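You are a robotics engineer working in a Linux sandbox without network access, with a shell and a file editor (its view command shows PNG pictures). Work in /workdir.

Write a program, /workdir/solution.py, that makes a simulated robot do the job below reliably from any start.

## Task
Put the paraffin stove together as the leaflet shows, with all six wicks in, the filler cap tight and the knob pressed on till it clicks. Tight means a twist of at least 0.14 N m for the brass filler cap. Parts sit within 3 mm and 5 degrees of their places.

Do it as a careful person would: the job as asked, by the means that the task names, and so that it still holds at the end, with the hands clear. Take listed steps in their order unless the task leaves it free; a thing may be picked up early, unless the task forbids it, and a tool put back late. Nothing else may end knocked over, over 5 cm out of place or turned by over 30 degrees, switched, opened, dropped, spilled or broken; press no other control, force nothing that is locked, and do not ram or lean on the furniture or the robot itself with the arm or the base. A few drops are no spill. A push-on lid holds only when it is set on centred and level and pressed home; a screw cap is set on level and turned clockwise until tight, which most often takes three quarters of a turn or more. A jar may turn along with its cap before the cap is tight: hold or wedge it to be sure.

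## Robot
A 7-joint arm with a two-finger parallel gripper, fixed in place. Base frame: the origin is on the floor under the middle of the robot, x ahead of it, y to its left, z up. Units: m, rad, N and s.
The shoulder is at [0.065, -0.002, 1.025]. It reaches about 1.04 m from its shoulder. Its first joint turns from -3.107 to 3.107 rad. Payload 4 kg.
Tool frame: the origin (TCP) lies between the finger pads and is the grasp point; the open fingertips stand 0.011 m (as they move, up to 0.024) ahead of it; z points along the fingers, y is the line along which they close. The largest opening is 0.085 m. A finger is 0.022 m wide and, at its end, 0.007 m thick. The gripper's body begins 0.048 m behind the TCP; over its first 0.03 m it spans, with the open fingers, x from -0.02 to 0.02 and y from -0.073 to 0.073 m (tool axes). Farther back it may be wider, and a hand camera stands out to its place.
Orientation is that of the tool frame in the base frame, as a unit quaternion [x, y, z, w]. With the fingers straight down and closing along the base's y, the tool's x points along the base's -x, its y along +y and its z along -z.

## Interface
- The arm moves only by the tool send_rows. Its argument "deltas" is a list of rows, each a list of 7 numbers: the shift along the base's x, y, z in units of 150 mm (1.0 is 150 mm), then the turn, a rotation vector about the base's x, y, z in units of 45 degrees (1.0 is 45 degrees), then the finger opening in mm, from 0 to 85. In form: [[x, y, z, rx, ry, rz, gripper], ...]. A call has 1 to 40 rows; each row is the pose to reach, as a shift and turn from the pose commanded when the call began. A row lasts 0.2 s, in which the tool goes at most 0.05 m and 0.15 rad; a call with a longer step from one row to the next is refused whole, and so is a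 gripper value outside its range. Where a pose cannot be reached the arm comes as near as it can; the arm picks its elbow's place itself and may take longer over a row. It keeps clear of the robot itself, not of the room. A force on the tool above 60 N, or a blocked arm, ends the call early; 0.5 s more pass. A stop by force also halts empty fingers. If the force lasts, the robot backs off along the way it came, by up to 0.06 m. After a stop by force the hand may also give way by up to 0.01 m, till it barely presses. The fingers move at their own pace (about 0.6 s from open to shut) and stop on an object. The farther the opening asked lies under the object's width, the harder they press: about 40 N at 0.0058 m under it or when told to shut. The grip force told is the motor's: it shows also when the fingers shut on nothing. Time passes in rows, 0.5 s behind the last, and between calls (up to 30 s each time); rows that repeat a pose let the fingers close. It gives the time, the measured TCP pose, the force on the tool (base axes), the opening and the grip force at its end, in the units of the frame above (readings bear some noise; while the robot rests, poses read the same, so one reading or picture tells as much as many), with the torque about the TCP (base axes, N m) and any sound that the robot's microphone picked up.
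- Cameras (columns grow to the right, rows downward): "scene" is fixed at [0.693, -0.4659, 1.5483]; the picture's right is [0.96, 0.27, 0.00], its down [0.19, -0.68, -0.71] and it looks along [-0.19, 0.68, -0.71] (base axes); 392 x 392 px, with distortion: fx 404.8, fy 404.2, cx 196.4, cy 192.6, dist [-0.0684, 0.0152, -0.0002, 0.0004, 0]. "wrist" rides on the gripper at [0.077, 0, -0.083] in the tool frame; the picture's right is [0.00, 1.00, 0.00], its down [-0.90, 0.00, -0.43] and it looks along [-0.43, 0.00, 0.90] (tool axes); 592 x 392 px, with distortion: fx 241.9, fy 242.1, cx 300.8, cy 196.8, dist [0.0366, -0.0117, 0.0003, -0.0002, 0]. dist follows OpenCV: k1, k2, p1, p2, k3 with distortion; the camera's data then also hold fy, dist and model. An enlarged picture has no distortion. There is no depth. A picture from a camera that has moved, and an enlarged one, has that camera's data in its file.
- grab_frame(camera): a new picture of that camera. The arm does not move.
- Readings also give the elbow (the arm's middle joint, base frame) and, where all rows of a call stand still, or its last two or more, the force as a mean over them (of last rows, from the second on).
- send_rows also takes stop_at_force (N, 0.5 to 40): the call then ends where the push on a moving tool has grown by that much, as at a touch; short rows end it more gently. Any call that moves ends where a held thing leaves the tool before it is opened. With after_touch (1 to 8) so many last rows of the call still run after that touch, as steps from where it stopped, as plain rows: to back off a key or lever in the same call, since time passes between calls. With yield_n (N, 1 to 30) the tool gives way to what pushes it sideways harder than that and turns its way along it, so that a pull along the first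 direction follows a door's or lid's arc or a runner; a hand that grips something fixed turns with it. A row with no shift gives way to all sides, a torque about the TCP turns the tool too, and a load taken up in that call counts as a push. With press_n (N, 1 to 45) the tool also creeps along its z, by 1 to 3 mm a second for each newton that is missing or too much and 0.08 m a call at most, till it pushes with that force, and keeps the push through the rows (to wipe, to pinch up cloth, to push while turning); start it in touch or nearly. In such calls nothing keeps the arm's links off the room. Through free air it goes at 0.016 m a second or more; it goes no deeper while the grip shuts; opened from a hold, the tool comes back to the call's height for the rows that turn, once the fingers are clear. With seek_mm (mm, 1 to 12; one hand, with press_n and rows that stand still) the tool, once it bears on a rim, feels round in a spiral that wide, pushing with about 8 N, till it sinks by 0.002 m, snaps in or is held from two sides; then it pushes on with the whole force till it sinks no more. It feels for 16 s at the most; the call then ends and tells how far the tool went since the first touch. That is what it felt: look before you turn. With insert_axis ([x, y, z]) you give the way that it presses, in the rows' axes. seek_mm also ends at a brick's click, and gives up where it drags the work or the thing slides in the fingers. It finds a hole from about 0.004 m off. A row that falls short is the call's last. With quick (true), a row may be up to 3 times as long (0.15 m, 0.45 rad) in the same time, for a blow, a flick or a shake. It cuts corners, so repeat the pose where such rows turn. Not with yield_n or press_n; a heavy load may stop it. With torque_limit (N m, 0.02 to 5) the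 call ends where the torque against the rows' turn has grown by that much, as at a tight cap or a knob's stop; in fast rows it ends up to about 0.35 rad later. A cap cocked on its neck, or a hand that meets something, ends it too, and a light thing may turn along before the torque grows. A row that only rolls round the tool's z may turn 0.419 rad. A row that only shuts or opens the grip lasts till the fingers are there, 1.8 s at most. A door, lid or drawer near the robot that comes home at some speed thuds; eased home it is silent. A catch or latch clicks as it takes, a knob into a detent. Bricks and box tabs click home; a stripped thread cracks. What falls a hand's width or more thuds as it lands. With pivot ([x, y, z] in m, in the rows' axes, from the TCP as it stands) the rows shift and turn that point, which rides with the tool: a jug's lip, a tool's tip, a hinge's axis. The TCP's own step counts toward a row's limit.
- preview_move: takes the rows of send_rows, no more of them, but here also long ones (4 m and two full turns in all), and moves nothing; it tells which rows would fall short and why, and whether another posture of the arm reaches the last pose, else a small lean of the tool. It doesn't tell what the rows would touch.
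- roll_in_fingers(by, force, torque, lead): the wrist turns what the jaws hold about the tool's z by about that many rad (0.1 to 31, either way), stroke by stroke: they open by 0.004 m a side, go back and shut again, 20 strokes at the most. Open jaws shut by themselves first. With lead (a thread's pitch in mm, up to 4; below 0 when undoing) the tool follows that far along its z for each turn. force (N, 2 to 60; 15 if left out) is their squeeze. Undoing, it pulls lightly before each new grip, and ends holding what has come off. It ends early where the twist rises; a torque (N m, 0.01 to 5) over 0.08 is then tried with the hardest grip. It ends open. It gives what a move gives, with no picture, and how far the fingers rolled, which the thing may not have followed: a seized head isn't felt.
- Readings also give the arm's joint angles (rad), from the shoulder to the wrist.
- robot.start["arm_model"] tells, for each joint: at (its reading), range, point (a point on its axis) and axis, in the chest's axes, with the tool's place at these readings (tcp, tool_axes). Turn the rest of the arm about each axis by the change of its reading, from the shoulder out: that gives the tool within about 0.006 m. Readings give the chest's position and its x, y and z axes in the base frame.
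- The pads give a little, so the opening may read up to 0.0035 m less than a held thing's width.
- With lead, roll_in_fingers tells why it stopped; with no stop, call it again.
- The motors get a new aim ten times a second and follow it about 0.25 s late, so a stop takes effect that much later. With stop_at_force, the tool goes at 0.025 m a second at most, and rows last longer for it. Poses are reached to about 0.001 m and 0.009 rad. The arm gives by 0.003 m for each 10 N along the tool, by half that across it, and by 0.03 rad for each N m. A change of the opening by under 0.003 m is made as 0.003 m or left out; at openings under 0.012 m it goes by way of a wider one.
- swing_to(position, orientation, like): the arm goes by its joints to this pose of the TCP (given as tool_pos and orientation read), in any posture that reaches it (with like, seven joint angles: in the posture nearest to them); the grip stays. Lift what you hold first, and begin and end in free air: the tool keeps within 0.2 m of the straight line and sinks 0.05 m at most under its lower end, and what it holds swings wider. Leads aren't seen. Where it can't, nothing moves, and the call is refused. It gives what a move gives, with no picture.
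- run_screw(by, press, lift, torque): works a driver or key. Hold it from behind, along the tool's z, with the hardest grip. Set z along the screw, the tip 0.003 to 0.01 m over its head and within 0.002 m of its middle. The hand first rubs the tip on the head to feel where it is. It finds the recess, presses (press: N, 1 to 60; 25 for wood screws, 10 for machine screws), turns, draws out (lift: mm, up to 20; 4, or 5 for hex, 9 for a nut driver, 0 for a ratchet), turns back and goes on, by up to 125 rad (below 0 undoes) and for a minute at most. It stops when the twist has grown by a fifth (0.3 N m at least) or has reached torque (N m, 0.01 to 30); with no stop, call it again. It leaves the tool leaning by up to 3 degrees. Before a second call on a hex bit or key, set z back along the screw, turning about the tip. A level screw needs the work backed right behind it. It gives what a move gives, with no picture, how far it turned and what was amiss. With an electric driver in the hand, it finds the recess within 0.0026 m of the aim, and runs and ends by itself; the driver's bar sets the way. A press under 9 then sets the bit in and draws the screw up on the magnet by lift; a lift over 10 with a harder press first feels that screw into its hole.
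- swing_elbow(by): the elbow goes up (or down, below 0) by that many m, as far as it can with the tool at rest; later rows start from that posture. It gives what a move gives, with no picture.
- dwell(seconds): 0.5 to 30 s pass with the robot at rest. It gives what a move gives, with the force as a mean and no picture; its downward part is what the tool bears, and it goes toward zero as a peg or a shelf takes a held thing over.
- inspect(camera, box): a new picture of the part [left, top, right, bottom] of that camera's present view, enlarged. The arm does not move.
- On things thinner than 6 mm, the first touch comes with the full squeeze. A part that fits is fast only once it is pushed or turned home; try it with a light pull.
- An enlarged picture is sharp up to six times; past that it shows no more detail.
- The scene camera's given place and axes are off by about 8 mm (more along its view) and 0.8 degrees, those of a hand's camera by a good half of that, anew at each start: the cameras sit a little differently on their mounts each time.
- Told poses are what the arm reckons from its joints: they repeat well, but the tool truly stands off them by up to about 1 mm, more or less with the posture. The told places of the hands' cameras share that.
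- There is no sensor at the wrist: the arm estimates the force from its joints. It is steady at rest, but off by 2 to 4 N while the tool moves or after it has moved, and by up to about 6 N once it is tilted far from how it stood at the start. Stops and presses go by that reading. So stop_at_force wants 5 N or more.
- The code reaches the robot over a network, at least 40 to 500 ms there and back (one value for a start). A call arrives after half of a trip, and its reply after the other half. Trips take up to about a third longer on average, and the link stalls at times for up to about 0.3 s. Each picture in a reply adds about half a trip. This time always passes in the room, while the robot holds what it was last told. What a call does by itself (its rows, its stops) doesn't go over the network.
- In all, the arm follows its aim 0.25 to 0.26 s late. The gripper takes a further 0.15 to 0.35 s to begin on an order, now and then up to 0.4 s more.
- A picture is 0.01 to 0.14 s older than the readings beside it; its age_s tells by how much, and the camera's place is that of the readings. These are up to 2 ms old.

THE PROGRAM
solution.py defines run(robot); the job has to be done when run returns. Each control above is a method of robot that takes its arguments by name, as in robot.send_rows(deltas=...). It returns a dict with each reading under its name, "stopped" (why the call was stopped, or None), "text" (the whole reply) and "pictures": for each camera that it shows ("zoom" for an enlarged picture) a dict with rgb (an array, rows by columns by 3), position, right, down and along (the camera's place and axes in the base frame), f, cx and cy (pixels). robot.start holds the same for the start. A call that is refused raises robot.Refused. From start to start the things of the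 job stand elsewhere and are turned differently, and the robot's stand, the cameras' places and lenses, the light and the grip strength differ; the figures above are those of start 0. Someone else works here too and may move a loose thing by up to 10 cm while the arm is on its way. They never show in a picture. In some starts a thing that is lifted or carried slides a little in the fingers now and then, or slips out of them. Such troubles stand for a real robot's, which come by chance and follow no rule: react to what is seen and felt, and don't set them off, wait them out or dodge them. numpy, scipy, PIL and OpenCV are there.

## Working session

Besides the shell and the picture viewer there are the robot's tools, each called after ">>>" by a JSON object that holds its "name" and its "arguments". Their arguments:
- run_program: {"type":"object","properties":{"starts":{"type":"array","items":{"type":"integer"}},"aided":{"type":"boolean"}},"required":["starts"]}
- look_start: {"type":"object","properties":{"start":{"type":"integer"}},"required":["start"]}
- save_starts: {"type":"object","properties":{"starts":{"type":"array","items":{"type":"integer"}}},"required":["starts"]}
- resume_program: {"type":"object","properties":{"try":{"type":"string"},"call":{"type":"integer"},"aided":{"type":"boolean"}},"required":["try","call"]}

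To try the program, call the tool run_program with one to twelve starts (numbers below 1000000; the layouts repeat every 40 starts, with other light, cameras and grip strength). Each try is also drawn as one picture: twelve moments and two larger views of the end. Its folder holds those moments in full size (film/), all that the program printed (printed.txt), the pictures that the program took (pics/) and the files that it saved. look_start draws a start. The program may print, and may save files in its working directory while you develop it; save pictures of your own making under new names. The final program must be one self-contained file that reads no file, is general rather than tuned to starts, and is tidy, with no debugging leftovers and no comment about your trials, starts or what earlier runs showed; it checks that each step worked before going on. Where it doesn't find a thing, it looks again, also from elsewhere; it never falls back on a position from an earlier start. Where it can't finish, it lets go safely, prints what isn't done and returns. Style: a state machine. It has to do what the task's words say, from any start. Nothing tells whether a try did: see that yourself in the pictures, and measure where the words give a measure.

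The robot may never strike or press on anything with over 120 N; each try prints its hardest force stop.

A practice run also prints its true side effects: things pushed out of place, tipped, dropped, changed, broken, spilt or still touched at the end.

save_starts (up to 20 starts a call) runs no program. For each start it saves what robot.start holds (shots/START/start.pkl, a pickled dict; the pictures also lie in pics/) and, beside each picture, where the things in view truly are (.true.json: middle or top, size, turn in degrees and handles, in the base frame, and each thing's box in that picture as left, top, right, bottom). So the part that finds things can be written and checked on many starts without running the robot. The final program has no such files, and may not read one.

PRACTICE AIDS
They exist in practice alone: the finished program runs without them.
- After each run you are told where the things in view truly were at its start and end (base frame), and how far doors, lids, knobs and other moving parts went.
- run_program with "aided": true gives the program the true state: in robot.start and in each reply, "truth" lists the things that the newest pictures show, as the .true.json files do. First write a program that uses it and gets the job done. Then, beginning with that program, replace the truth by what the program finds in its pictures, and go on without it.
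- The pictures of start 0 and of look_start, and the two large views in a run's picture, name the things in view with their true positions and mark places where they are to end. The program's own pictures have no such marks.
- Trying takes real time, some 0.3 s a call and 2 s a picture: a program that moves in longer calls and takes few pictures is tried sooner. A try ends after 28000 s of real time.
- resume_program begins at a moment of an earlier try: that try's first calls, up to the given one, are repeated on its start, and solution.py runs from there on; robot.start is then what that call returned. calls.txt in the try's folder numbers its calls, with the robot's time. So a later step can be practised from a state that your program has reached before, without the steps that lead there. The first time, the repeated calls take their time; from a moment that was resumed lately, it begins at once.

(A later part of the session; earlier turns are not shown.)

View /workdir/tmp/show.png

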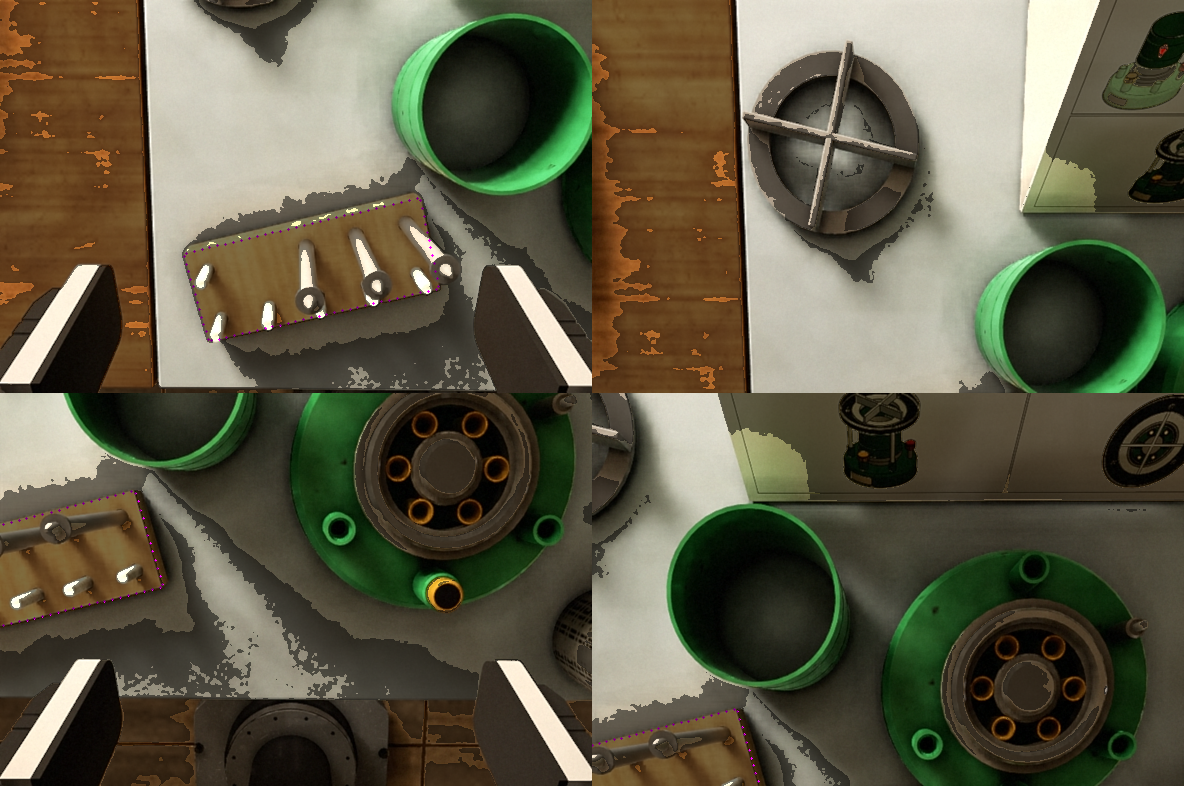

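```bash
cd /workdir && ls && wc -l src/*.py && cat mk.sh && cat t64.py
```

```text
an.py
dev.py
exp
mk.sh
pics
prof.py
runs
shots
show.py
slips.py
solution.py
src
src_v1
src_v2
src_v3
src_v4
src_v5
src_v6
src_v7
st.py
start0
sub.py
t1.py
t10.py
t11.py
t12.py
t13.py
t14.py
t15.py
t16.py
t17.py
t18.py
t19.py
t2.py
t20.py
t21.py
t22.py
t23.py
t24.py
t25.py
t26.py
t27.py
t28.py
t29.py
t3.py
t30.py
t31.py
t32.py
t33.py
t34.py
t35.py
t36.py
t37.py
t38.py
t39.py
t4.py
t40.py
t41.py
t42.py
t43.py
t44.py
t45.py
t46.py
t47.py
t48.py
t49.py
t5.py
t50.py
t51.py
t52.py
t53.py
t54.py
t55.py
t56.py
t57.py
t58.py
t59.py
t6.py
t60.py
t61.py
t62.py
t63.py
t64.py
t7.py
t8.py
t9.py
tmp
tools.py
    22 src/a_head.py
   178 src/b_geom.py
   335 src/c_shapes.py
   358 src/d_view.py
   249 src/e_arm.py
   459 src/f_room.py
   371 src/g_eyes.py
   405 src/h_job.py
  2377 total
#!/bin/bash
cd /workdir; cat src/*.py "$@" > solution.py; python -c "import solution"
from t58 import *
def survey_views(R):
    first=min(n for n in range(2,14) if abs(R.view(n).focal-R.view(0).focal)<1 and abs(R.view(n-1).focal-R.view(0).focal)>1 and n>=6)
    return first,[R.view(first+3*k+j) for k in range(4) for j in (1,2)]
if __name__=='__main__':
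    R=Run(sys.argv[1]); room,_=R.room([e for e in R.log if 'snap' in e][0]['snap'])
    for t in (room.rack,*room.parts): t.pose=None; t.base=None
    first,close=survey_views(R); E=Eyes(FakeArm(R),room)
    cells=[cell for cell in E.cells_round(room.tank.middle,0.7) if any(view.holds(view.project(cell),-40) for view in close)]
    stances=[spin(turn) for turn in np.arange(0,np.pi,10*DEG)]
    rough=scan(close,RACK.shape,stances,cells,5*MM,20)
    for o in rough[:10]:
        f=settle(close,RACK.shape,o.pose,8*MM,6*DEG)
        print('%.2f/%.0f'%(o.score,o.merit),origin(o.pose)*1e3,round(yaw(o.pose)/DEG),room.has_space_for(room.rack,o.pose,6*MM),'-> %.2f/%.0f'%(f.score,f.merit),origin(f.pose)*1e3,round(yaw(f.pose)/DEG),'contents %.2f'%E.contents_of(f.pose,close))
    true=frame((.2328,.526,room.table),UP*-31*DEG); f=settle(close,RACK.shape,true,8*MM,6*DEG); print(f.score,f.merit,origin(f.pose),E.contents_of(f.pose,close))
    ims=[draw(v,[(RACK.shape,f.pose)]) for v in close[:4]]
    for im,v in zip(ims,close): im[COLOURS['wood'](*cv2.split(v.smooth))]//=2
    mosaic(ims,2,'/workdir/tmp/show.png',1)
```

```bash
cd /workdir && cat src/g_eyes.py
```

```text
# ---------------------------------------------------------------- looking for things

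SURE, CLEAR, LIKELY, STILL_THERE = 0.5, 0.4, 0.3, 0.2   # scores at which a match counts, by how wide the search was


def search_step(kind):
    return float(np.clip(kind.shape.extent / 14, 2.5 * MM, 6 * MM))


def stances_of(kind, leaning):
    """The ways in which a thing rests on a bare table, or those in which it leans on something."""
    angle = 2 * search_step(kind) / kind.shape.extent
    tilts = np.multiply(kind.tilts, DEG)
    if leaning:
        tilts = [tilt for tilt in np.arange(angle, max(tilts.max(), 88 * DEG), angle)
                 if abs(tilts - tilt).min() > angle / 2]
    spins = np.arange(0, kind.symmetry, 8 * DEG) if kind.symmetry and not leaning else [0]
    return [turned(resting(kind.shape, direction * tilt), UP * turn, np.zeros(3))
            for tilt in tilts for direction in circle(int(2 * np.pi * np.sin(tilt) / angle) + 1) for turn in spins]


def levelled(kind, pose):
    """The pose at the tilt at which a thing rests on level ground, if there is such a tilt near its own."""
    for tilt in np.multiply(kind.tilts, DEG):
        if abs(tilt - tilt_of(pose)) < 15 * DEG:
            side = compass(bearing(axis(pose)) + np.pi / 2)
            return turned(pose, side * (tilt - tilt_of(pose)), apply(pose, kind.shape.middle))
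    return None


def gleams(views, shape, pose):
    """Whether the top of a standing thing is much brighter than the table round it."""
    rings = circle(16) * shape.extent * 0.3 + 2 * shape.middle, circle(16) * shape.extent * 1.2
    top, table = (np.concatenate([view.tones(view.shown(apply(pose, ring))) for view in views]) for ring in rings)
    return min(len(top), len(table)) > 0 and np.median(top) > 1.45 * np.median(table)


def notches(views, shape, pose):
    """How plainly a lying knob or cap shows the row of dark notches that runs round it near its closed end."""
    shares = [0]
    for view in views:
        out = circle(240)
        out = out[out @ unit(apply(inverse(pose), origin(view.camera))) > 0.6] * shape.rods[0, 8]
        rows = np.array([view.tones(apply(pose, out + UP * z * MM)) for z in np.arange(6, 14.1, 0.5)])
        shares += list((rows[-7:] < 0.6 * np.median(rows, 0)).mean(1)) if len(out) else []
    return max(shares)


def turn_matters(kind, pose):
    return bool(kind.symmetry) or np.sin(tilt_of(pose)) > 0.1


class Eyes:
    """Keeps the room up to date with the cameras."""

    def __init__(self, arm, room):
        self.arm, self.room = arm, room

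    def cruise_over(self, tool):
        """Takes the empty hand to above a pose, keeping over things even if they have been shifted."""
        arm, room = self.arm, self.room
        columns = np.vstack([columns_over(room.rods()) + (0, 0, 0.07, 0), columns_over(room.clutter) + (0, 0, 0.01, 0)])
        arm.travel(route(arm.tool, tool, hand_balls(arm.opening), columns, room.table, 0.04))

    def look_at(self, point, distance, turn=0.0, slant=16 * DEG):
        tool = viewpoint(point, distance, azimuth_of(point) + turn, self.arm, self.room, slant)
        self.cruise_over(tool)
        if norm(origin(tool) - origin(self.arm.tool)) > 5 * MM:
            self.arm.move(tool, step=0.02)

    def cells_round(self, centre, radius):
        """The squares of the table within reach and within this radius."""
        cells = grid(radius, CELL) + at_height(centre, self.room.table)
        return [cell for cell in cells
                if flat_distance(cell, centre) < radius + CELL / 2 and flat_distance(cell, SHOULDER) < 1.05]

    def sight_fingers(self):
        """Finds the open fingers in a picture, so that the camera's mount is known well close to the hand too."""
        arm, strips = self.arm, strips_shape()
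        arm.set_opening(0.085)
        view = arm.photo()
        view.tool = None    # the fingers do not hide their own strips
        shifts = np.array(list(product(np.arange(-14, 14.1) * MM, repeat=3)))
        inside, outside = (apply(arm.tool, strips.edges[:, 0:3] + strips.edges[:, 6:9] * out) for out in (-MM, MM))
        contrast = np.mean([np.clip(np.log((view.tones(a + shifts) + 9) / (view.tones(b + shifts) + 9)), -0.7, 0.7)
                            for a, b in zip(inside, outside)], 0)
        found = fit([view], strips, moved(arm.tool, shifts[contrast.argmax()]), (2, 2, 2, 1, 1, 1))
        if contrast.max() > 0.4:
            _, points, planes, weights = sight(view, strips, found.pose, 0.5 * MM, NO_RODS)
            arm.mount.anchor = points, planes, 2 * weights

    # ---- the tank

    def green_places(self, view):
        """Where a picture shows large green things, the largest first."""
        green = COLOURS["green"](*cv2.split(view.smooth)).astype(np.uint8)
        green = cv2.morphologyEx(green, cv2.MORPH_CLOSE, np.ones((7, 7)))
        _, _, stats, centres = cv2.connectedComponentsWithStats(green)
        order = [k for k in np.argsort(-stats[:, cv2.CC_STAT_AREA]) if k and stats[k, cv2.CC_STAT_AREA] > 150]
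        places = view.on_plane(centres[order], self.room.table + 0.06)
        return [place for place in places if 0.25 < flat_distance(place, SHOULDER) < 0.95][:3]

    def spot_tank(self):
        """Looks for the bare tank, at any height near the table's, among the green things in the wrist's view."""
        view = self.arm.photo()
        stances = [frame(UP * lift, UP * turn) for lift in (-0.025, 0, 0.025) for turn in turns_by(12 * DEG)]
        cells = [at_height(place, self.room.table) for place in self.green_places(view)]
        for rough in scan([view], TANK.shape, stances, cells, 3 * MM, 2):
            close = self.arm.photo(apply(rough.pose, TANK.shape.skin), 0.02)
            found = self.apparent_tank(close, rough.pose, (0, 120, 240))
            if found.score > 0.45:
                return found.pose
        return None

    def apparent_tank(self, view, pose, turns=(0,)):
        """The pose at which the tank appears in one picture, whatever the error of the camera's mount."""
        poses = [moved(pose, UP * lift * MM) @ spin((turn + trim) * DEG)
                 for lift in (-12, -6, 0, 6, 12) for turn in turns for trim in (-4, 0, 4)]
        rough = best_match([view], TANK.shape, poses, grid(0.021, 1.5 * MM), 1.5 * MM)
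        return fit([view], TANK.shape, rough.pose, (5, 5, 8, 1, 1, 3), reaches=(2, 1.5, 1, 0.6))

    def calibrate(self):
        """Sees the tank from several sides, and so learns the camera's mount and the table's height."""
        room, views, apparent = self.room, [], []
        self.sight_fingers()
        for turn, distance, slant in ((0, 0.3, 48), (75, 0.26, 40), (0, 0.2, 0), (-75, 0.26, 40)):
            self.look_at(apply(room.tank.pose, UP * DECK * MM), distance, turn * DEG, slant * DEG)
            views.append(self.arm.photo(room.tank.skin, 0.012))
            apparent.append(self.apparent_tank(views[-1], room.tank.pose).pose)
        level = frame(origin(apparent[0]), UP * yaw(apparent[0]))
        found = fit(views, TANK.shape, level, (20, 20, 20, 0.05, 0.05, 3), apparent=apparent)
        if min(match([view], TANK.shape, found.pose).score for view in views) < 0.5:
            self.arm.mount.offset, self.arm.mount.anchor = np.eye(4), None
            return False
        room.tank.pose, room.table = found.pose, found.pose[2, 3]
        return True

    def stove_near(self, pose, views, reach):
        """The best match of the tank, with all that sits on it, near a pose."""
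        room = self.room
        blockers = room.rods(without=[room.tank, *room.seated()])
        found = settle(views, room.stove(), pose, reach, 6 * DEG, blockers)
        if room.seated(RING):
            return found
        seated = [place_rods(found.pose @ inverse(room.tank.pose), part.rods) for part in room.seated()]
        bare = fit(views, TANK.shape, found.pose, (0.7, 0.7, 0.2, 0, 0, 0.5), blockers=np.vstack([blockers, *seated]),
                   reaches=(0.8, 0.5))
        return found._replace(pose=bare.pose)

    def measure_stove(self, spot=None):
        """Finds the tank again from where the hand is, with a closer look at a spot. Tells whether it is in view."""
        arm, room = self.arm, self.room
        views = [arm.photo(room.tank.skin, 0.01)] + ([] if spot is None else [arm.photo([spot], 0.04)])
        found = self.stove_near(room.tank.pose, views, 8 * MM)
        if found.score < LIKELY:
            view = arm.photo()
            stances = [spin(yaw(room.tank.pose) + turn * DEG) for turn in range(-42, 43, 6)]
            cells, blockers = self.cells_round(room.tank.middle, CELL), room.rods(without=[room.tank, *room.seated()])
            rough = scan([view], room.stove(), stances, cells, 3 * MM, 4, blockers=blockers)
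            other = best_of(self.stove_near(candidate.pose, [view], 5 * MM) for candidate in rough)
            if norm(origin(other.pose) - origin(found.pose)) > 6 * MM:
                other = self.stove_near(other.pose, [arm.photo(apply(other.pose, TANK.shape.skin), 0.01)], 5 * MM)
                found = other if other.score > found.score else found
        if found.score > 0.16:
            room.relocate(room.tank, frame(at_height(origin(found.pose), room.table), UP * yaw(found.pose)))
        return found.score > 0.16

    def find_stove(self):
        """Takes the empty hand over the stove and measures it, from other sides too if need be."""
        for turn, distance, slant in ((0, 0.3, 24), (60, 0.36, 32), (-60, 0.36, 32)):
            self.look_at(apply(self.room.tank.pose, UP * DECK * MM), distance, turn * DEG, slant * DEG)
            if self.measure_stove():
                return
        raise Trouble("the tank is not to be seen")

    # ---- the loose parts

    def find_standing(self, thing, views, cells):
        """Searches these cells for a thing that stands upright on the table."""
        kind, room = thing.kind, self.room
        stances = [spin(turn) for turn in np.arange(0, kind.symmetry or 1e-6, 10 * DEG)]
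        turn, step = (6 * DEG, 5 * MM) if kind.symmetry else (0, 2.5 * MM)
        rough = [other.pose for other in scan(views, kind.shape, stances, cells, step, 20)]
        found = [settle(views, kind.shape, pose, 8 * MM, turn)
                 for pose in [pose for pose in rough if room.has_space_for(thing, pose, 6 * MM)][:8]]
        if kind is RACK:
            found = [rack._replace(score=0.2 + min(rack.score, self.contents_of(rack.pose, views))) for rack in found]
        if kind is INNER:   # the leaflet shows a dark sleeve; a bright one of the same size is not the stove's
            found = [other for other in found if not gleams(views, kind.shape, other.pose)]
        best = clearest(other for other in found if room.has_space_for(thing, other.pose))
        if best.score > CLEAR:
            thing.pose = moved(best.pose, UP * (room.table - best.pose[2, 3]))

    def contents_of(self, rack, views):
        """The score of the clearest wick or leg in the holes of a rack at this pose."""
        return max(best_match(views, kind.shape, rack_holes(rack), grid(2 * MM, MM)).score for kind in (WICK, LEG))

    def read_rack(self, turn):
        """Sees which holes of the rack hold legs and which wicks."""
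        room, rack = self.room, self.room.rack
        across = wrap(yaw(rack.pose) + np.pi / 2 - azimuth_of(rack.middle), np.pi)
        self.look_at(apply(rack.pose, UP * 0.04), 0.3, across + turn)
        views = [self.arm.photo(np.vstack([rack.skin, rack.skin + UP * 0.13]), 0.005)]
        room.relocate(rack, settle(views, RACK.shape, rack.pose, 8 * MM, 4 * DEG).pose)
        for kind in (LEG, WICK):
            found = [settle(views, kind.shape, hole, 3 * MM, blockers=room.rods()) for hole in room.empty_holes()]
            wanted = [part for part in room.loose(kind) if part.pose is None]
            for part, best in zip(wanted, sorted(found, key=lambda other: -other.score)):
                if best.score > 0.18:
                    part.pose, part.base = best.pose, rack

    def follow_rack(self):
        """Measures the rack again, and takes along what stands in it. Tells whether it has been moved."""
        room, rack = self.room, self.room.rack
        self.look_at(rack.middle, 0.36)
        views, before = [self.arm.photo([rack.middle], 0.22)], rack.pose
        stances = [spin(yaw(before) + turn * DEG) for turn in range(-40, 41, 8)]
        rough = scan(views, RACK.shape, stances, self.cells_round(rack.middle, CELL), 5 * MM, 3)
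        found = clearest(settle(views, RACK.shape, other.pose, 8 * MM, 6 * DEG) for other in rough)
        if found.score > LIKELY and RACK.shape.apart(found.pose, before) > 6 * MM:
            room.relocate(rack, found.pose)
        return rack.pose is not before

    def table_places(self, offsets):
        """Places on the table, given by how far they lie to the left of the tank and beyond it; and the way beyond."""
        tank = origin(self.room.tank.pose)
        beyond = yaw(self.room.tank.pose) + np.pi / 2
        beyond = beyond if abs(wrap(beyond - azimuth_of(tank))) < 40 * DEG else azimuth_of(tank)
        return [tank + compass(beyond + np.pi / 2) * left + compass(beyond) * ahead for left, ahead in offsets], beyond

    def survey(self, round_number):
        """Looks over the table on both sides of the tank for all that is missing; each round from other places."""
        arm, room = self.arm, self.room
        shift = ((0, 0), (0.1, -0.08), (-0.1, 0.06))[round_number % 3]
        places, beyond = self.table_places(np.add([(0.33, 0.1), (0.1, 0.02), (-0.18, 0.07), (-0.4, 0.02)], shift))
        wide, close = [], []
        for place in places:
            self.look_at(place, 0.44, beyond - azimuth_of(place))
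            wide.append(arm.photo())
            close += [arm.photo([place + compass(beyond) * depth], 0.17) for depth in (-0.12, 0.08)]
        cells = [cell for cell in self.cells_round(room.tank.middle, 0.7)
                 if any(view.holds(view.project(cell), -40) for view in close)]
        for thing in sorted([*room.loose(), room.rack], key=lambda other: -other.shape.extent):
            if thing.pose is None and thing.kind not in (WICK, LEG):
                self.find_standing(thing, close, cells)
        if room.rack.pose is not None and any(part.pose is None for part in room.loose(WICK) + room.loose(LEG)):
            self.read_rack((0, 40, -40)[round_number % 3] * DEG)
        room.map_clutter(wide)

    def look_round(self, place, margin, spread):
        """Pictures of a place from above and from two sides."""
        views = []
        for turn, slant in ((spread, 40), (0, 12), (-spread, 40)):
            self.look_at(place, 0.3, turn * DEG, slant * DEG)
            views.append(self.arm.photo([place], margin))
        return views

    def refine(self, part, views, poses, place, reach):
        """Matches of a part that lies about as in one of these poses, or in a nest within reach of a place."""
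        kind, shape, step, blockers = part.kind, part.shape, search_step(part.kind), self.room.rods()
        found = []
        for nest in self.room.nests_for(kind):
            if flat_distance(origin(nest), place) < reach:
                upright = settle(views, shape, nest, 2 * MM, 2 * DEG * bool(kind.symmetry), blockers)
                leaning = hunt(views, shape, nest, (1.5, 1.5, 0, 9, 9, 0), nest, blockers).pose
                found += [upright._replace(size=1.1 * upright.size),
                          fit(views, shape, leaning, (1, 1, 0.2, 2, 2, 0), blockers=blockers)]
        for pose in poses:
            askew = polish(views, shape, pose, step, np.arange(0, kind.symmetry or 1e-6, 4 * DEG), blockers)
            level = levelled(kind, askew.pose)
            loose = [askew._replace(size=0.9 * askew.size)]
            if level is not None:
                level = moved(level, UP * self.room.ground().lifts(shape.underside(level, 3 * MM))[0])
                loose.append(settle(views, shape, level, 2 * step, 4 * DEG * turn_matters(kind, level), blockers))
            found += [other for other in loose if self.room.has_space_for(part, other.pose)]
        return found

    def locate(self, part, views, place, examined):
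        """Poses near a place in which a part may lie, whatever it lies on; the clearest first."""
        shape, step, ground, found = part.shape, search_step(part.kind), self.room.ground(), []
        for leaning in (False, True):
            rough = scan(views, shape, stances_of(part.kind, leaning), self.cells_round(place, CELL), step, 10, ground)
            found += self.refine(part, views, [other.pose for other in rough], place, 0 if leaning else 0.18)
            distinct = []
            for other in sorted(found, key=lambda other: -other.merit):
                taken = examined + [apply(better.pose, shape.middle) for better in distinct]
                if other.score > STILL_THERE and all(norm(apply(other.pose, shape.middle) - at) > 0.02 for at in taken):
                    distinct.append(other)
            if any(other.score > part.kind.sure for other in distinct):
                break
        return [other.pose for other in sorted(distinct, key=lambda other: -other.score)]

    def confirm(self, part, pose):
        """The best match, in close pictures, of a part that seems to lie at a pose or the other way round."""
        shape, place = part.shape, apply(pose, part.shape.middle)
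        views = self.look_round(place, 1.1 * shape.extent + 0.015, 55)
        flips = [shape.flipped(pose) @ frame(UP * shift * shape.extent / 6) for shift in (-1, 0, 1)]
        found = [best_of(self.refine(part, views, [start], place, 0.02))
                 for start in [pose] + flips * (not part.kind.reversible)]
        best = clearest(found)
        if part.kind in (KNOB, CAP) and best.score > LIKELY and np.sin(tilt_of(best.pose)) > 0.7:
            ways = best.pose, shape.flipped(best.pose)
            return best._replace(pose=max(ways, key=lambda way: notches(views, shape, way)))
        return best

    def search(self, part, phantoms):
        """Looks for a part where it was last seen, then all over the table. Tells whether it has been found.

        Phantoms are places where it seemed to be but was not. Till there is one, a fair match is worth a try.
        """
        room, sure, examined, best = self.room, part.kind.sure, [], NO_MATCH
        places, _ = self.table_places(product((-0.42, -0.21, 0, 0.21, 0.42), (-0.1, 0.11)))
        if part.last_seen is not None:
            last = at_height(part.last_seen, room.table)
            places = [last, last] + sorted(places, key=lambda place: norm(place - last))
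        for number, place in enumerate(places):
            enough = CLEAR if number == 2 and not phantoms else sure
            if best.score > enough:
                break
            if 0.25 < flat_distance(place, SHOULDER) < 0.95:
                place = place + UP * (0.06 if flat_distance(place, room.tank.middle) < 0.12 else 0.02)
                views = self.look_round(place, 0.14, 30 if number == 1 else 75)
                for pose in self.locate(part, views, place, examined)[:3]:
                    if best.score < sure:
                        examined.append(apply(pose, part.shape.middle))
                        found = self.confirm(part, pose)
                        if found.score > sure or all(norm(examined[-1] - at) > 0.04 for at in phantoms):
                            best = clearest([best, found])
        part.pose = best.pose if best.score > CLEAR else None
        return part.pose is not None

    def measure_loose(self, part):
        """Measures a loose part near its last place. Tells whether it is there, as far as the hand's shade lets."""
        views = [self.arm.photo(part.skin, 0.012)]
        turn = 4 * DEG * turn_matters(part.kind, part.pose)
        found = settle(views, part.shape, part.pose, 8 * MM, turn, self.room.rods(without=[part]))
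        if found.score > STILL_THERE:
            part.pose = found.pose
        return found.score > STILL_THERE or views[0].rgb.mean() < 18

    def measure_held(self, part, gripped):
        """The pose in the tool's frame of a part that was gripped so, and whether it has slid in the fingers since."""
        arm, shape = self.arm, part.shape
        pose = arm.tool @ gripped
        pads = arm.tool @ frame(UP * (fingertip(arm.width) - GRIP_DEPTH), (0, -pitch_of(arm.tool), 0))
        views = [arm.photo(apply(pose, shape.skin), 0.014)]
        steady, rocked = (fit(views, shape, start, (0.7, 0.4, 0.2, 1.5, 2, 1.5), pads)
                          for start in (pose, hunt(views, shape, pose, (0, 0, 0, 4, 3, 6), pads).pose))
        farthest = 4.5 * MM if max(steady.score, rocked.score) > 0.55 else np.inf
        steady = rocked if rocked.merit > 1.15 * steady.merit + 1 else steady
        starts = [turned(moved(pose, -UP * drop * MM), pads[:3, 1] * angle * DEG, origin(pads))
                  for angle, drop in product(range(-28, 29, 14), (0, 12, 28))]
        slid = [hunt(views, shape, start, (2.5, 0, 8, 9, 8, 6), pads) for start in starts]
        slid = [other for other in slid if other.score > STILL_THERE
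                and norm(apply(other.pose @ inverse(pose), origin(pads)) - origin(pads)) < farthest
                and between_pads(apply(inverse(arm.tool) @ other.pose, shape.surface(3 * MM)), arm.width).any()]
        slid = best_of(fit(views, shape, other.pose, (0.8, 0.6, 2, 1.5, 3, 1.5), pads)
                       for other in sorted(slid, key=lambda other: -other.merit)[:3])
        return inverse(arm.tool) @ (slid if slid.beats(steady) else steady).pose, slid.beats(steady)

    def measure_seated(self, part, play_up=0.2):
        """The best match of a part that should lie on its seat, but may have got caught over it."""
        views, blockers = [self.arm.photo(part.skin, 0.01)], self.room.rods(without=[part])
        shape, turn = part.shape, 2 * bool(part.kind.symmetry)
        rough = match(views, shape, part.pose, grid(4 * MM, MM), MM, blockers)
        home = fit(views, shape, rough.pose, (1, 1, play_up, 1, 1, turn), blockers=blockers)
        rough = hunt(views, shape, moved(part.pose, UP * 6 * MM), (4, 4, 7, 7, 7, 2 * turn), part.pose, blockers)
        caught = fit(views, shape, rough.pose, (1, 1, 1, 1, 1, turn), blockers=blockers)
        return caught if caught.beats(home) and home.score < SURE else home
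```

```bash
cd /workdir && cat src/h_job.py
```

```text
# ---------------------------------------------------------------- the job

CAP_TORQUE, CAP_LEAD = 0.25, 2.0    # N m, mm
MOST_TRIES = 16                     # for one step


class Hopeless(Exception):
    """The job cannot be finished."""


class Job:
    """The state machine. Each state is a method that gives the next state, or None at the end."""

    def __init__(self, robot):
        self.robot = robot
        self.arm, self.room = Arm(robot), Room()
        self.eyes = Eyes(self.arm, self.room)
        self.surveys = self.steps_done = 0
        self.part = self.grip = None
        self.waiting = None     # the step's own part, while another one is taken out of its way
        self.gripped = None     # the part's pose in the tool's frame when it was gripped, or after it last slid
        self.held = None        # the same, as last measured
        self.tries = self.detours = self.misses = 0
        self.failed = []        # tool poses that have gone wrong in this step
        self.phantoms = []      # places where the part has seemed to be in this step, but was not
        self.target = None      # the tool pose that the hand is on its way to
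        self.trouble = None

    @property
    def step(self):
        return STEPS[self.steps_done]

    def run(self):
        state = self.find_tank
        while state:
            try:
                state = state()
            except (Trouble, self.robot.Refused) as trouble:
                print(f"{state.__name__}: {trouble}")
                self.trouble, state = trouble, self.again(self.recover)
            except Hopeless as reason:
                print(f"{state.__name__}: {reason}")
                state = self.give_up

    def again(self, state):
        """The state with which to try once more, unless the step has been tried too often."""
        self.tries += 1
        return state if self.tries < MOST_TRIES else self.give_up

    def planner(self):
        return Planner(self.room, self.part, None if self.waiting else self.step, self.failed, self.detours)

    # ---- finding the things

    def find_tank(self):
        arm, eyes, room = self.arm, self.eyes, self.room
        room.tank.pose = None
        arm.move(within_reach(moved(arm.tool, UP * max(room.table + 0.42 - arm.tool[2, 3], 0))))
        all_round = [at_height(SHOULDER + 0.55 * compass(angle * DEG), room.table) for angle in (45, 0, 90, -45, -90)]
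        for place in eyes.green_places(arm.scene()) + all_round:
            arm.swing_to(viewpoint(place, 0.42, azimuth_of(place), arm, room))
            room.tank.pose = eyes.spot_tank()
            if room.tank.pose is not None and eyes.calibrate():
                return self.survey
        raise Hopeless("the tank is not to be seen")

    def survey(self):
        room = self.room
        self.eyes.survey(self.surveys)
        self.surveys += 1
        missing = any(thing.pose is None for thing in (room.rack, *room.parts))
        return self.survey if missing and self.surveys < 3 else self.choose_part

    def choose_part(self):
        """Takes up the next step."""
        room = self.room
        self.tries, self.detours, self.failed, self.phantoms, self.waiting = 0, 0, [], [], None
        if self.steps_done == len(STEPS):
            return self.finish
        for part in room.seated():
            if part.step is self.step:
                self.part = part
                return self.fasten
        self.part = self.easiest_part()
        return self.search if self.part.pose is None else self.approach

    def easiest_part(self):
        """The step's part that is nearest the stove. One that lies flat and well clear is kept for a near seat."""
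        def effort(part):
            if part.pose is None:
                return np.inf
            distance = flat_distance(part.middle, self.room.tank.middle)
            return distance + (distance > 0.2 and part.middle[2] < self.room.table + 0.012)

        return min(self.room.loose(self.step.kind), key=effort)

    def search(self):
        """Finds a part that is not where it was thought to be."""
        room, part = self.room, self.part
        if part.base is room.rack and self.eyes.follow_rack():
            return self.approach
        part.lose()
        self.eyes.find_stove()
        if not self.eyes.search(part, self.phantoms):
            raise Hopeless(f"the {part.kind.name} is not to be seen")
        for step in room.open_steps(part.kind):
            if room.is_on_seat(part.pose, step):
                part.base, part.step = room.tank, step
                return self.fasten if step is self.step else self.choose_part
        if flat_distance(part.middle, room.tank.middle) < 0.1 and part.middle[2] > room.table + 0.05:
            part.base = room.tank
        self.part = part if self.waiting else self.easiest_part()
        return self.approach

    # ---- taking a part to its seat

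    def approach(self):
        """Goes to the part, and measures it from high above and from near by."""
        arm, eyes, part = self.arm, self.eyes, self.part
        self.grip = self.planner().best_grip()[1]
        if self.grip is None:
            return self.make_room
        self.target, on_part = self.grip.tool, inverse(part.pose) @ self.grip.tool
        arm.opening = self.grip.opening
        eyes.cruise_over(drawn_back(self.target, 0.045))
        if eyes.measure_loose(part):
            arm.move(drawn_back(part.pose @ on_part, 0.045), step=0.018)
            if eyes.measure_loose(part):
                self.target = part.pose @ on_part
                return self.take_hold
        raise NotThere(f"the {part.kind.name} is not where it was")

    def make_room(self):
        """Frees a part that the hand cannot get at: another that stands round it is set aside, or it is shoved."""
        part = self.part
        around = [other for other in self.room.loose() if other is not part and other.pose is not None
                  and flat_distance(other.middle, part.middle) < 0.75 * other.shape.extent - part.shape.extent / 2]
        if around and not self.waiting:
            self.waiting, self.part = part, around[0]
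            return self.again(self.approach)
        return self.shove

    def shove(self):
        """Pushes the part with the shut fingers to where there is more room."""
        arm, tools = self.arm, self.planner().best_shove()
        if tools is None:
            raise Hopeless(f"the {self.part.kind.name} lies where the hand cannot get at it")
        self.target, arm.opening = tools[0], 0
        self.eyes.cruise_over(drawn_back(self.target, 0.04))
        arm.move(drawn_back(self.target, 0.04), step=0.018)
        self.reach(self.target)
        arm.feel(tools[1])
        arm.move(within_reach(drawn_back(arm.tool, 0.04)), step=0.01)
        self.failed.append(self.target)
        return self.again(self.search)

    def reach(self, tool):
        """Goes gently to a pose at which the fingertips may just touch something."""
        arm = self.arm
        if arm.feel(tool, 8):
            if norm(origin(tool) - origin(arm.tool)) > 3 * MM:
                raise Trouble("the hand met something")
            arm.nudge(UP * 0.8 * MM)

    def take_hold(self):
        arm, part, tool, width = self.arm, self.part, self.target, self.grip.width
        arm.move(drawn_back(tool, 0.03))
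        self.reach(tool)
        arm.set_opening(0)
        if not max(width - 3 * MM, 0.8 * MM) < arm.width < width + 3 * MM:
            raise NotThere(f"the fingers did not close on the {part.kind.name}")
        self.held = moved(inverse(arm.tool) @ tool, origin(inverse(arm.tool) @ tool) * (0, -1, 0)) @ self.grip.held
        arm.holding, arm.sounds, part.base, self.gripped, self.misses = True, [], None, self.held, 0
        return self.carry

    def check_hold(self):
        """Measures the part in the hand. Tells whether it still sits there about as it did."""
        before = self.held
        self.held, has_slid = self.eyes.measure_held(self.part, self.gripped)
        self.gripped = self.held if has_slid else self.gripped
        self.part.pose = self.arm.tool @ self.held
        return self.part.shape.apart(before, self.held) < 6 * MM

    def lift_toward(self, planner):
        """Lifts the part, and takes it toward the target till it is high enough. Gives the rest of the way."""
        arm, room, shape = self.arm, self.room, self.part.shape
        load = apply(self.held, np.vstack([shape.skin, shape.middle]))
        balls = np.vstack([hand_balls(arm.width), np.c_[load, np.full(len(load), 2 * MM)]])
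        stove_top = max(thing.skin[:, 2].max() for thing in (room.tank, *room.seated())) + 4 * MM
        columns = np.vstack([columns_over(planner.rods), [*room.tank.middle[:2], 0.16, stove_top]])
        way = route(arm.tool, self.target, balls, columns, room.table, 0.016, planner.ground)
        summit = int(np.argmax([pose[2, 3] > way[-1][2, 3] - 2 * MM for pose in way]))
        lifts = np.arange(0.02, way[0][2, 3] - arm.tool[2, 3] - 0.02, 0.02)
        arm.move(*[within_reach(moved(arm.tool, UP * lift), origin(self.held)) for lift in lifts], way[0], step=0.012)
        if summit:
            arm.move(*way[1:summit + 1], step=0.03)
        return way[summit:]

    def carry(self):
        """Takes the part over its seat or its resting place, with a look at it before it passes over the stove."""
        planner = self.planner()
        setting = (planner.best_setting(self.held, self.grip.width, aside=self.misses > 2)[1]
                   or planner.best_setting(self.held, self.grip.width)[1])
        if setting is None:
            raise Hopeless(f"there is no way to set the {self.part.kind.name} down")
        self.target = setting.tool
        way = self.lift_toward(planner)
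        if not self.check_hold():
            return self.again(self.carry)
        self.arm.travel(way, step=0.03)
        return self.line_up if setting.on_seat else self.set_down

    def tool_for(self, height):
        """The tool pose that holds the part level and straight over its seat, its foot at this height."""
        pose, seat = self.target @ self.held, self.room.seat(self.step)
        pose = turned(pose, swing(axis(pose), UP), origin(pose))
        if self.part.kind.symmetry:
            pose = turned(pose, UP * wrap(yaw(seat) - yaw(pose), self.part.kind.symmetry), origin(pose))
        return moved(pose, at_height(origin(seat), self.room.table + height) - origin(pose)) @ inverse(self.held)

    def line_up(self):
        """Brings the part just over its guide, measuring it and the stove till they agree."""
        arm, room, part, step = self.arm, self.room, self.part, self.step
        for _ in range(6):
            planned, steady = origin(room.seat(step)), self.check_hold()
            if not self.eyes.measure_stove(planned):
                raise Trouble("the tank is not where it was")
            if not steady or flat_distance(planned, origin(room.seat(step))) > 0.012:
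                return self.again(self.carry)
            wanted = self.tool_for((step.entry + 5) * MM)
            off = origin(wanted @ self.held) - origin(part.pose)
            if norm(off[:2]) < 1.2 * MM and abs(off[2]) < 4 * MM and tilt_of(part.pose) < 1.2 * DEG:
                break
            if off[2] < -6 * MM and norm(off[:2]) > 3 * MM:
                arm.move(moved(arm.tool, at_height(off, 0)), step=0.01)
            if arm.feel(wanted, 8):
                arm.rise(0.012)
        return self.lower

    def lower(self):
        """Lowers the part till it rests on its seat, or till it will slide home by itself."""
        arm, room, part, step = self.arm, self.room, self.part, self.step
        planned = (self.target @ self.held)[2, 3] - room.table
        seat = step.seat[2] * MM
        arm.feel(self.tool_for(np.clip(planned, seat + 1.5 * MM, seat + 21 * MM) if step.drop else seat - 2 * MM))
        part.pose = arm.tool @ self.held
        if part.pose[2, 3] - room.table < (step.entry - 6 if step.drop else step.seat[2] + 3.5) * MM:
            return self.let_go
        arm.rise(room.table + (step.entry + 5) * MM - part.pose[2, 3])
        self.misses += 1
        return self.again(self.line_up if self.misses <= 2 else self.carry)

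    def release(self):
        arm = self.arm
        arm.set_opening(self.grip.width + RELEASE_BY)
        arm.move(within_reach(drawn_back(arm.tool, 0.045)), step=0.01)

    def let_go(self):
        """Leaves the part on its seat and checks that it is there."""
        room, part = self.room, self.part
        self.release()
        part.pose = frame(origin(room.seat(self.step)), UP * yaw(part.pose))
        found = self.eyes.measure_seated(part)
        if found.score < STILL_THERE or not room.is_on_seat(found.pose, self.step):
            raise Trouble(f"the {part.kind.name} is not seen on its seat")
        part.pose, part.base, part.step = found.pose, room.tank, self.step
        return self.fasten

    def set_down(self):
        """Puts the part on bare table, to take a better hold of it or to have it out of the way."""
        self.arm.feel(moved(self.target, -UP * 3 * MM))
        if self.arm.tool[2, 3] > self.target[2, 3] + 8 * MM:
            raise Trouble(f"the {self.part.kind.name} met something on its way down")
        self.part.pose = self.target @ self.held
        self.release()
        self.detours += not self.waiting
        self.part, self.waiting = self.waiting or self.part, None
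        return self.again(self.search)

    # ---- making the knob and the cap fast

    def fasten(self):
        return {KNOB: self.press_knob, CAP: self.tighten_cap}.get(self.part.kind, self.step_done)

    def fast_height(self):
        return self.room.table + (self.step.seat[2] - self.step.sink) * MM

    def go_over(self, point, opening, pitches):
        """Takes the hand over a point. Gives the steepest tool pose in reach that has the fingertips there."""
        arm, room = self.arm, self.room
        rods, balls = room.obstacles(without=[self.part]), hand_balls(opening)
        tools = [hand_down(point, azimuth_of(point) + turn, pitch) @ frame(-UP * fingertip(opening))
                 for pitch, turn in product(pitches, np.arange(-90, 91, 15) * DEG)]
        choices = [(strain(tool) + strain(moved(tool, UP * 0.03)) + 10 * pitch_of(tool), tool) for tool in tools]
        self.target = cheapest(choices, lambda tool: crowding(place_balls(tool, balls), rods, room.table))[1]
        if self.target is None:
            raise Hopeless(f"the {self.part.kind.name} is out of reach")
        self.eyes.cruise_over(moved(self.target, UP * 0.03))
        return self.target

    def press_knob(self):
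        """Presses on the knob with the shut fingertips, harder and harder and always straight down, till it clicks."""
        arm, part = self.arm, self.part
        if not arm.has_heard("snap"):
            arm.opening = 0
            tool = self.go_over(apply(part.pose, UP * 18 * MM), 0, np.arange(0, 21, 4) * DEG)
            if pitch_of(tool) > DEG:
                tool = moved(tool, compass(heading_of(tool)) * 8 * MM + UP * 0.011 * np.sin(pitch_of(tool)))
            arm.move(moved(tool, UP * 0.02), moved(tool, UP * 0.004), step=0.015)
            arm.nudge(np.zeros(3))
            rest, inward = arm.force.copy(), -compass(azimuth_of(origin(tool)))
            arm.feel(moved(tool, -UP * 0.004), 5)
            for push in (8, 14, 20, 26, 32, 38, 44, 50, 50):
                if not arm.has_heard("snap"):
                    missing = UP * push - (arm.force - rest)
                    arm.nudge((-missing * (0.3, 0.3, 0.65) + inward * missing[2] * 0.1) * MM)
            arm.rise(0.05)
        if not arm.has_heard("snap"):
            raise Trouble("the knob did not click")
        part.pose[2, 3] = self.fast_height()
        return self.step_done

    def tighten_cap(self):
        """Screws the cap down till the twist says that it is tight, and sees that it has gone home."""
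        arm, part = self.arm, self.part
        width = CAP.holds[0].width * MM
        arm.opening = width + OPEN_BY
        tool = self.go_over(apply(part.pose, UP * 3 * MM), width, [0])
        arm.move(moved(tool, UP * 0.018), step=0.015)
        if arm.feel(tool, 8):
            raise Trouble("the hand met something")
        tight = arm.screw(3.5, CAP_TORQUE, CAP_LEAD)
        arm.set_opening(width + OPEN_BY)
        arm.rise(0.045)
        part.pose[2, 3] = self.fast_height()
        if not tight or not self.eyes.measure_stove():
            raise Trouble("the cap did not get tight")
        found = self.eyes.measure_seated(part, play_up=2)
        if found.score < STILL_THERE or found.pose[2, 3] > self.fast_height() + 2.5 * MM:
            raise Trouble("the cap has not gone home")
        return self.step_done

    def step_done(self):
        self.steps_done += 1
        return self.choose_part

    # ---- trouble, and the end

    def recover(self):
        """Backs away from what went wrong, and goes on with the part in the hand or looks for it again."""
        arm, part = self.arm, self.part
        if isinstance(self.trouble, Slipped):
            part.pose = arm.tool @ self.held
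        elif self.target is not None:
            self.failed.append(self.target)
        if isinstance(self.trouble, NotThere):
            self.phantoms.append(part.middle)
        if part is not None and not arm.holding and self.grip is not None:
            arm.set_opening(max(arm.opening, self.grip.width + RELEASE_BY))
            arm.follow([within_reach(drawn_back(arm.tool, 0.04))], 4 * MM, np.inf, stop_at_force=15)
        arm.rise(0.04)
        if isinstance(self.trouble, FellShort):
            arm.rise(max(self.room.table + 0.3 - arm.tool[2, 3], 0))
            arm.unwind()
        if part is None:
            return self.survey if self.surveys else self.find_tank
        self.misses += 1
        return self.carry if arm.holding else self.search

    def give_up(self):
        """Tells what is left undone, sets down what the hand holds and takes the hand clear."""
        arm = self.arm
        print("Not done:", ", ".join(step.kind.name for step in STEPS[self.steps_done:]))
        for action in (self.go_aside, self.put_down, lambda: arm.rise(0.1)):
            try:
                action()
            except (Trouble, self.robot.Refused) as trouble:
                print(f"give_up: {trouble}")

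    def go_aside(self):
        """Takes what the hand holds over bare table, if there is a place for it."""
        if self.arm.holding:
            planner = self.planner()
            setting = planner.best_setting(self.held, self.grip.width, aside=True)[1]
            if setting:
                self.target = setting.tool
                self.arm.move(*self.lift_toward(planner), step=0.03)

    def put_down(self):
        """Lowers what the hand holds till it rests on something, and lets go of it."""
        arm = self.arm
        if arm.holding:
            lowest = apply(arm.tool @ self.held, self.part.shape.skin)[:, 2].min()
            arm.feel(moved(arm.tool, UP * (self.room.table - 3 * MM - lowest)))
            self.release()

    def finish(self):
        self.arm.rise(0.08)
        print("The stove is complete.")


def run(robot):
    Job(robot).run()
```

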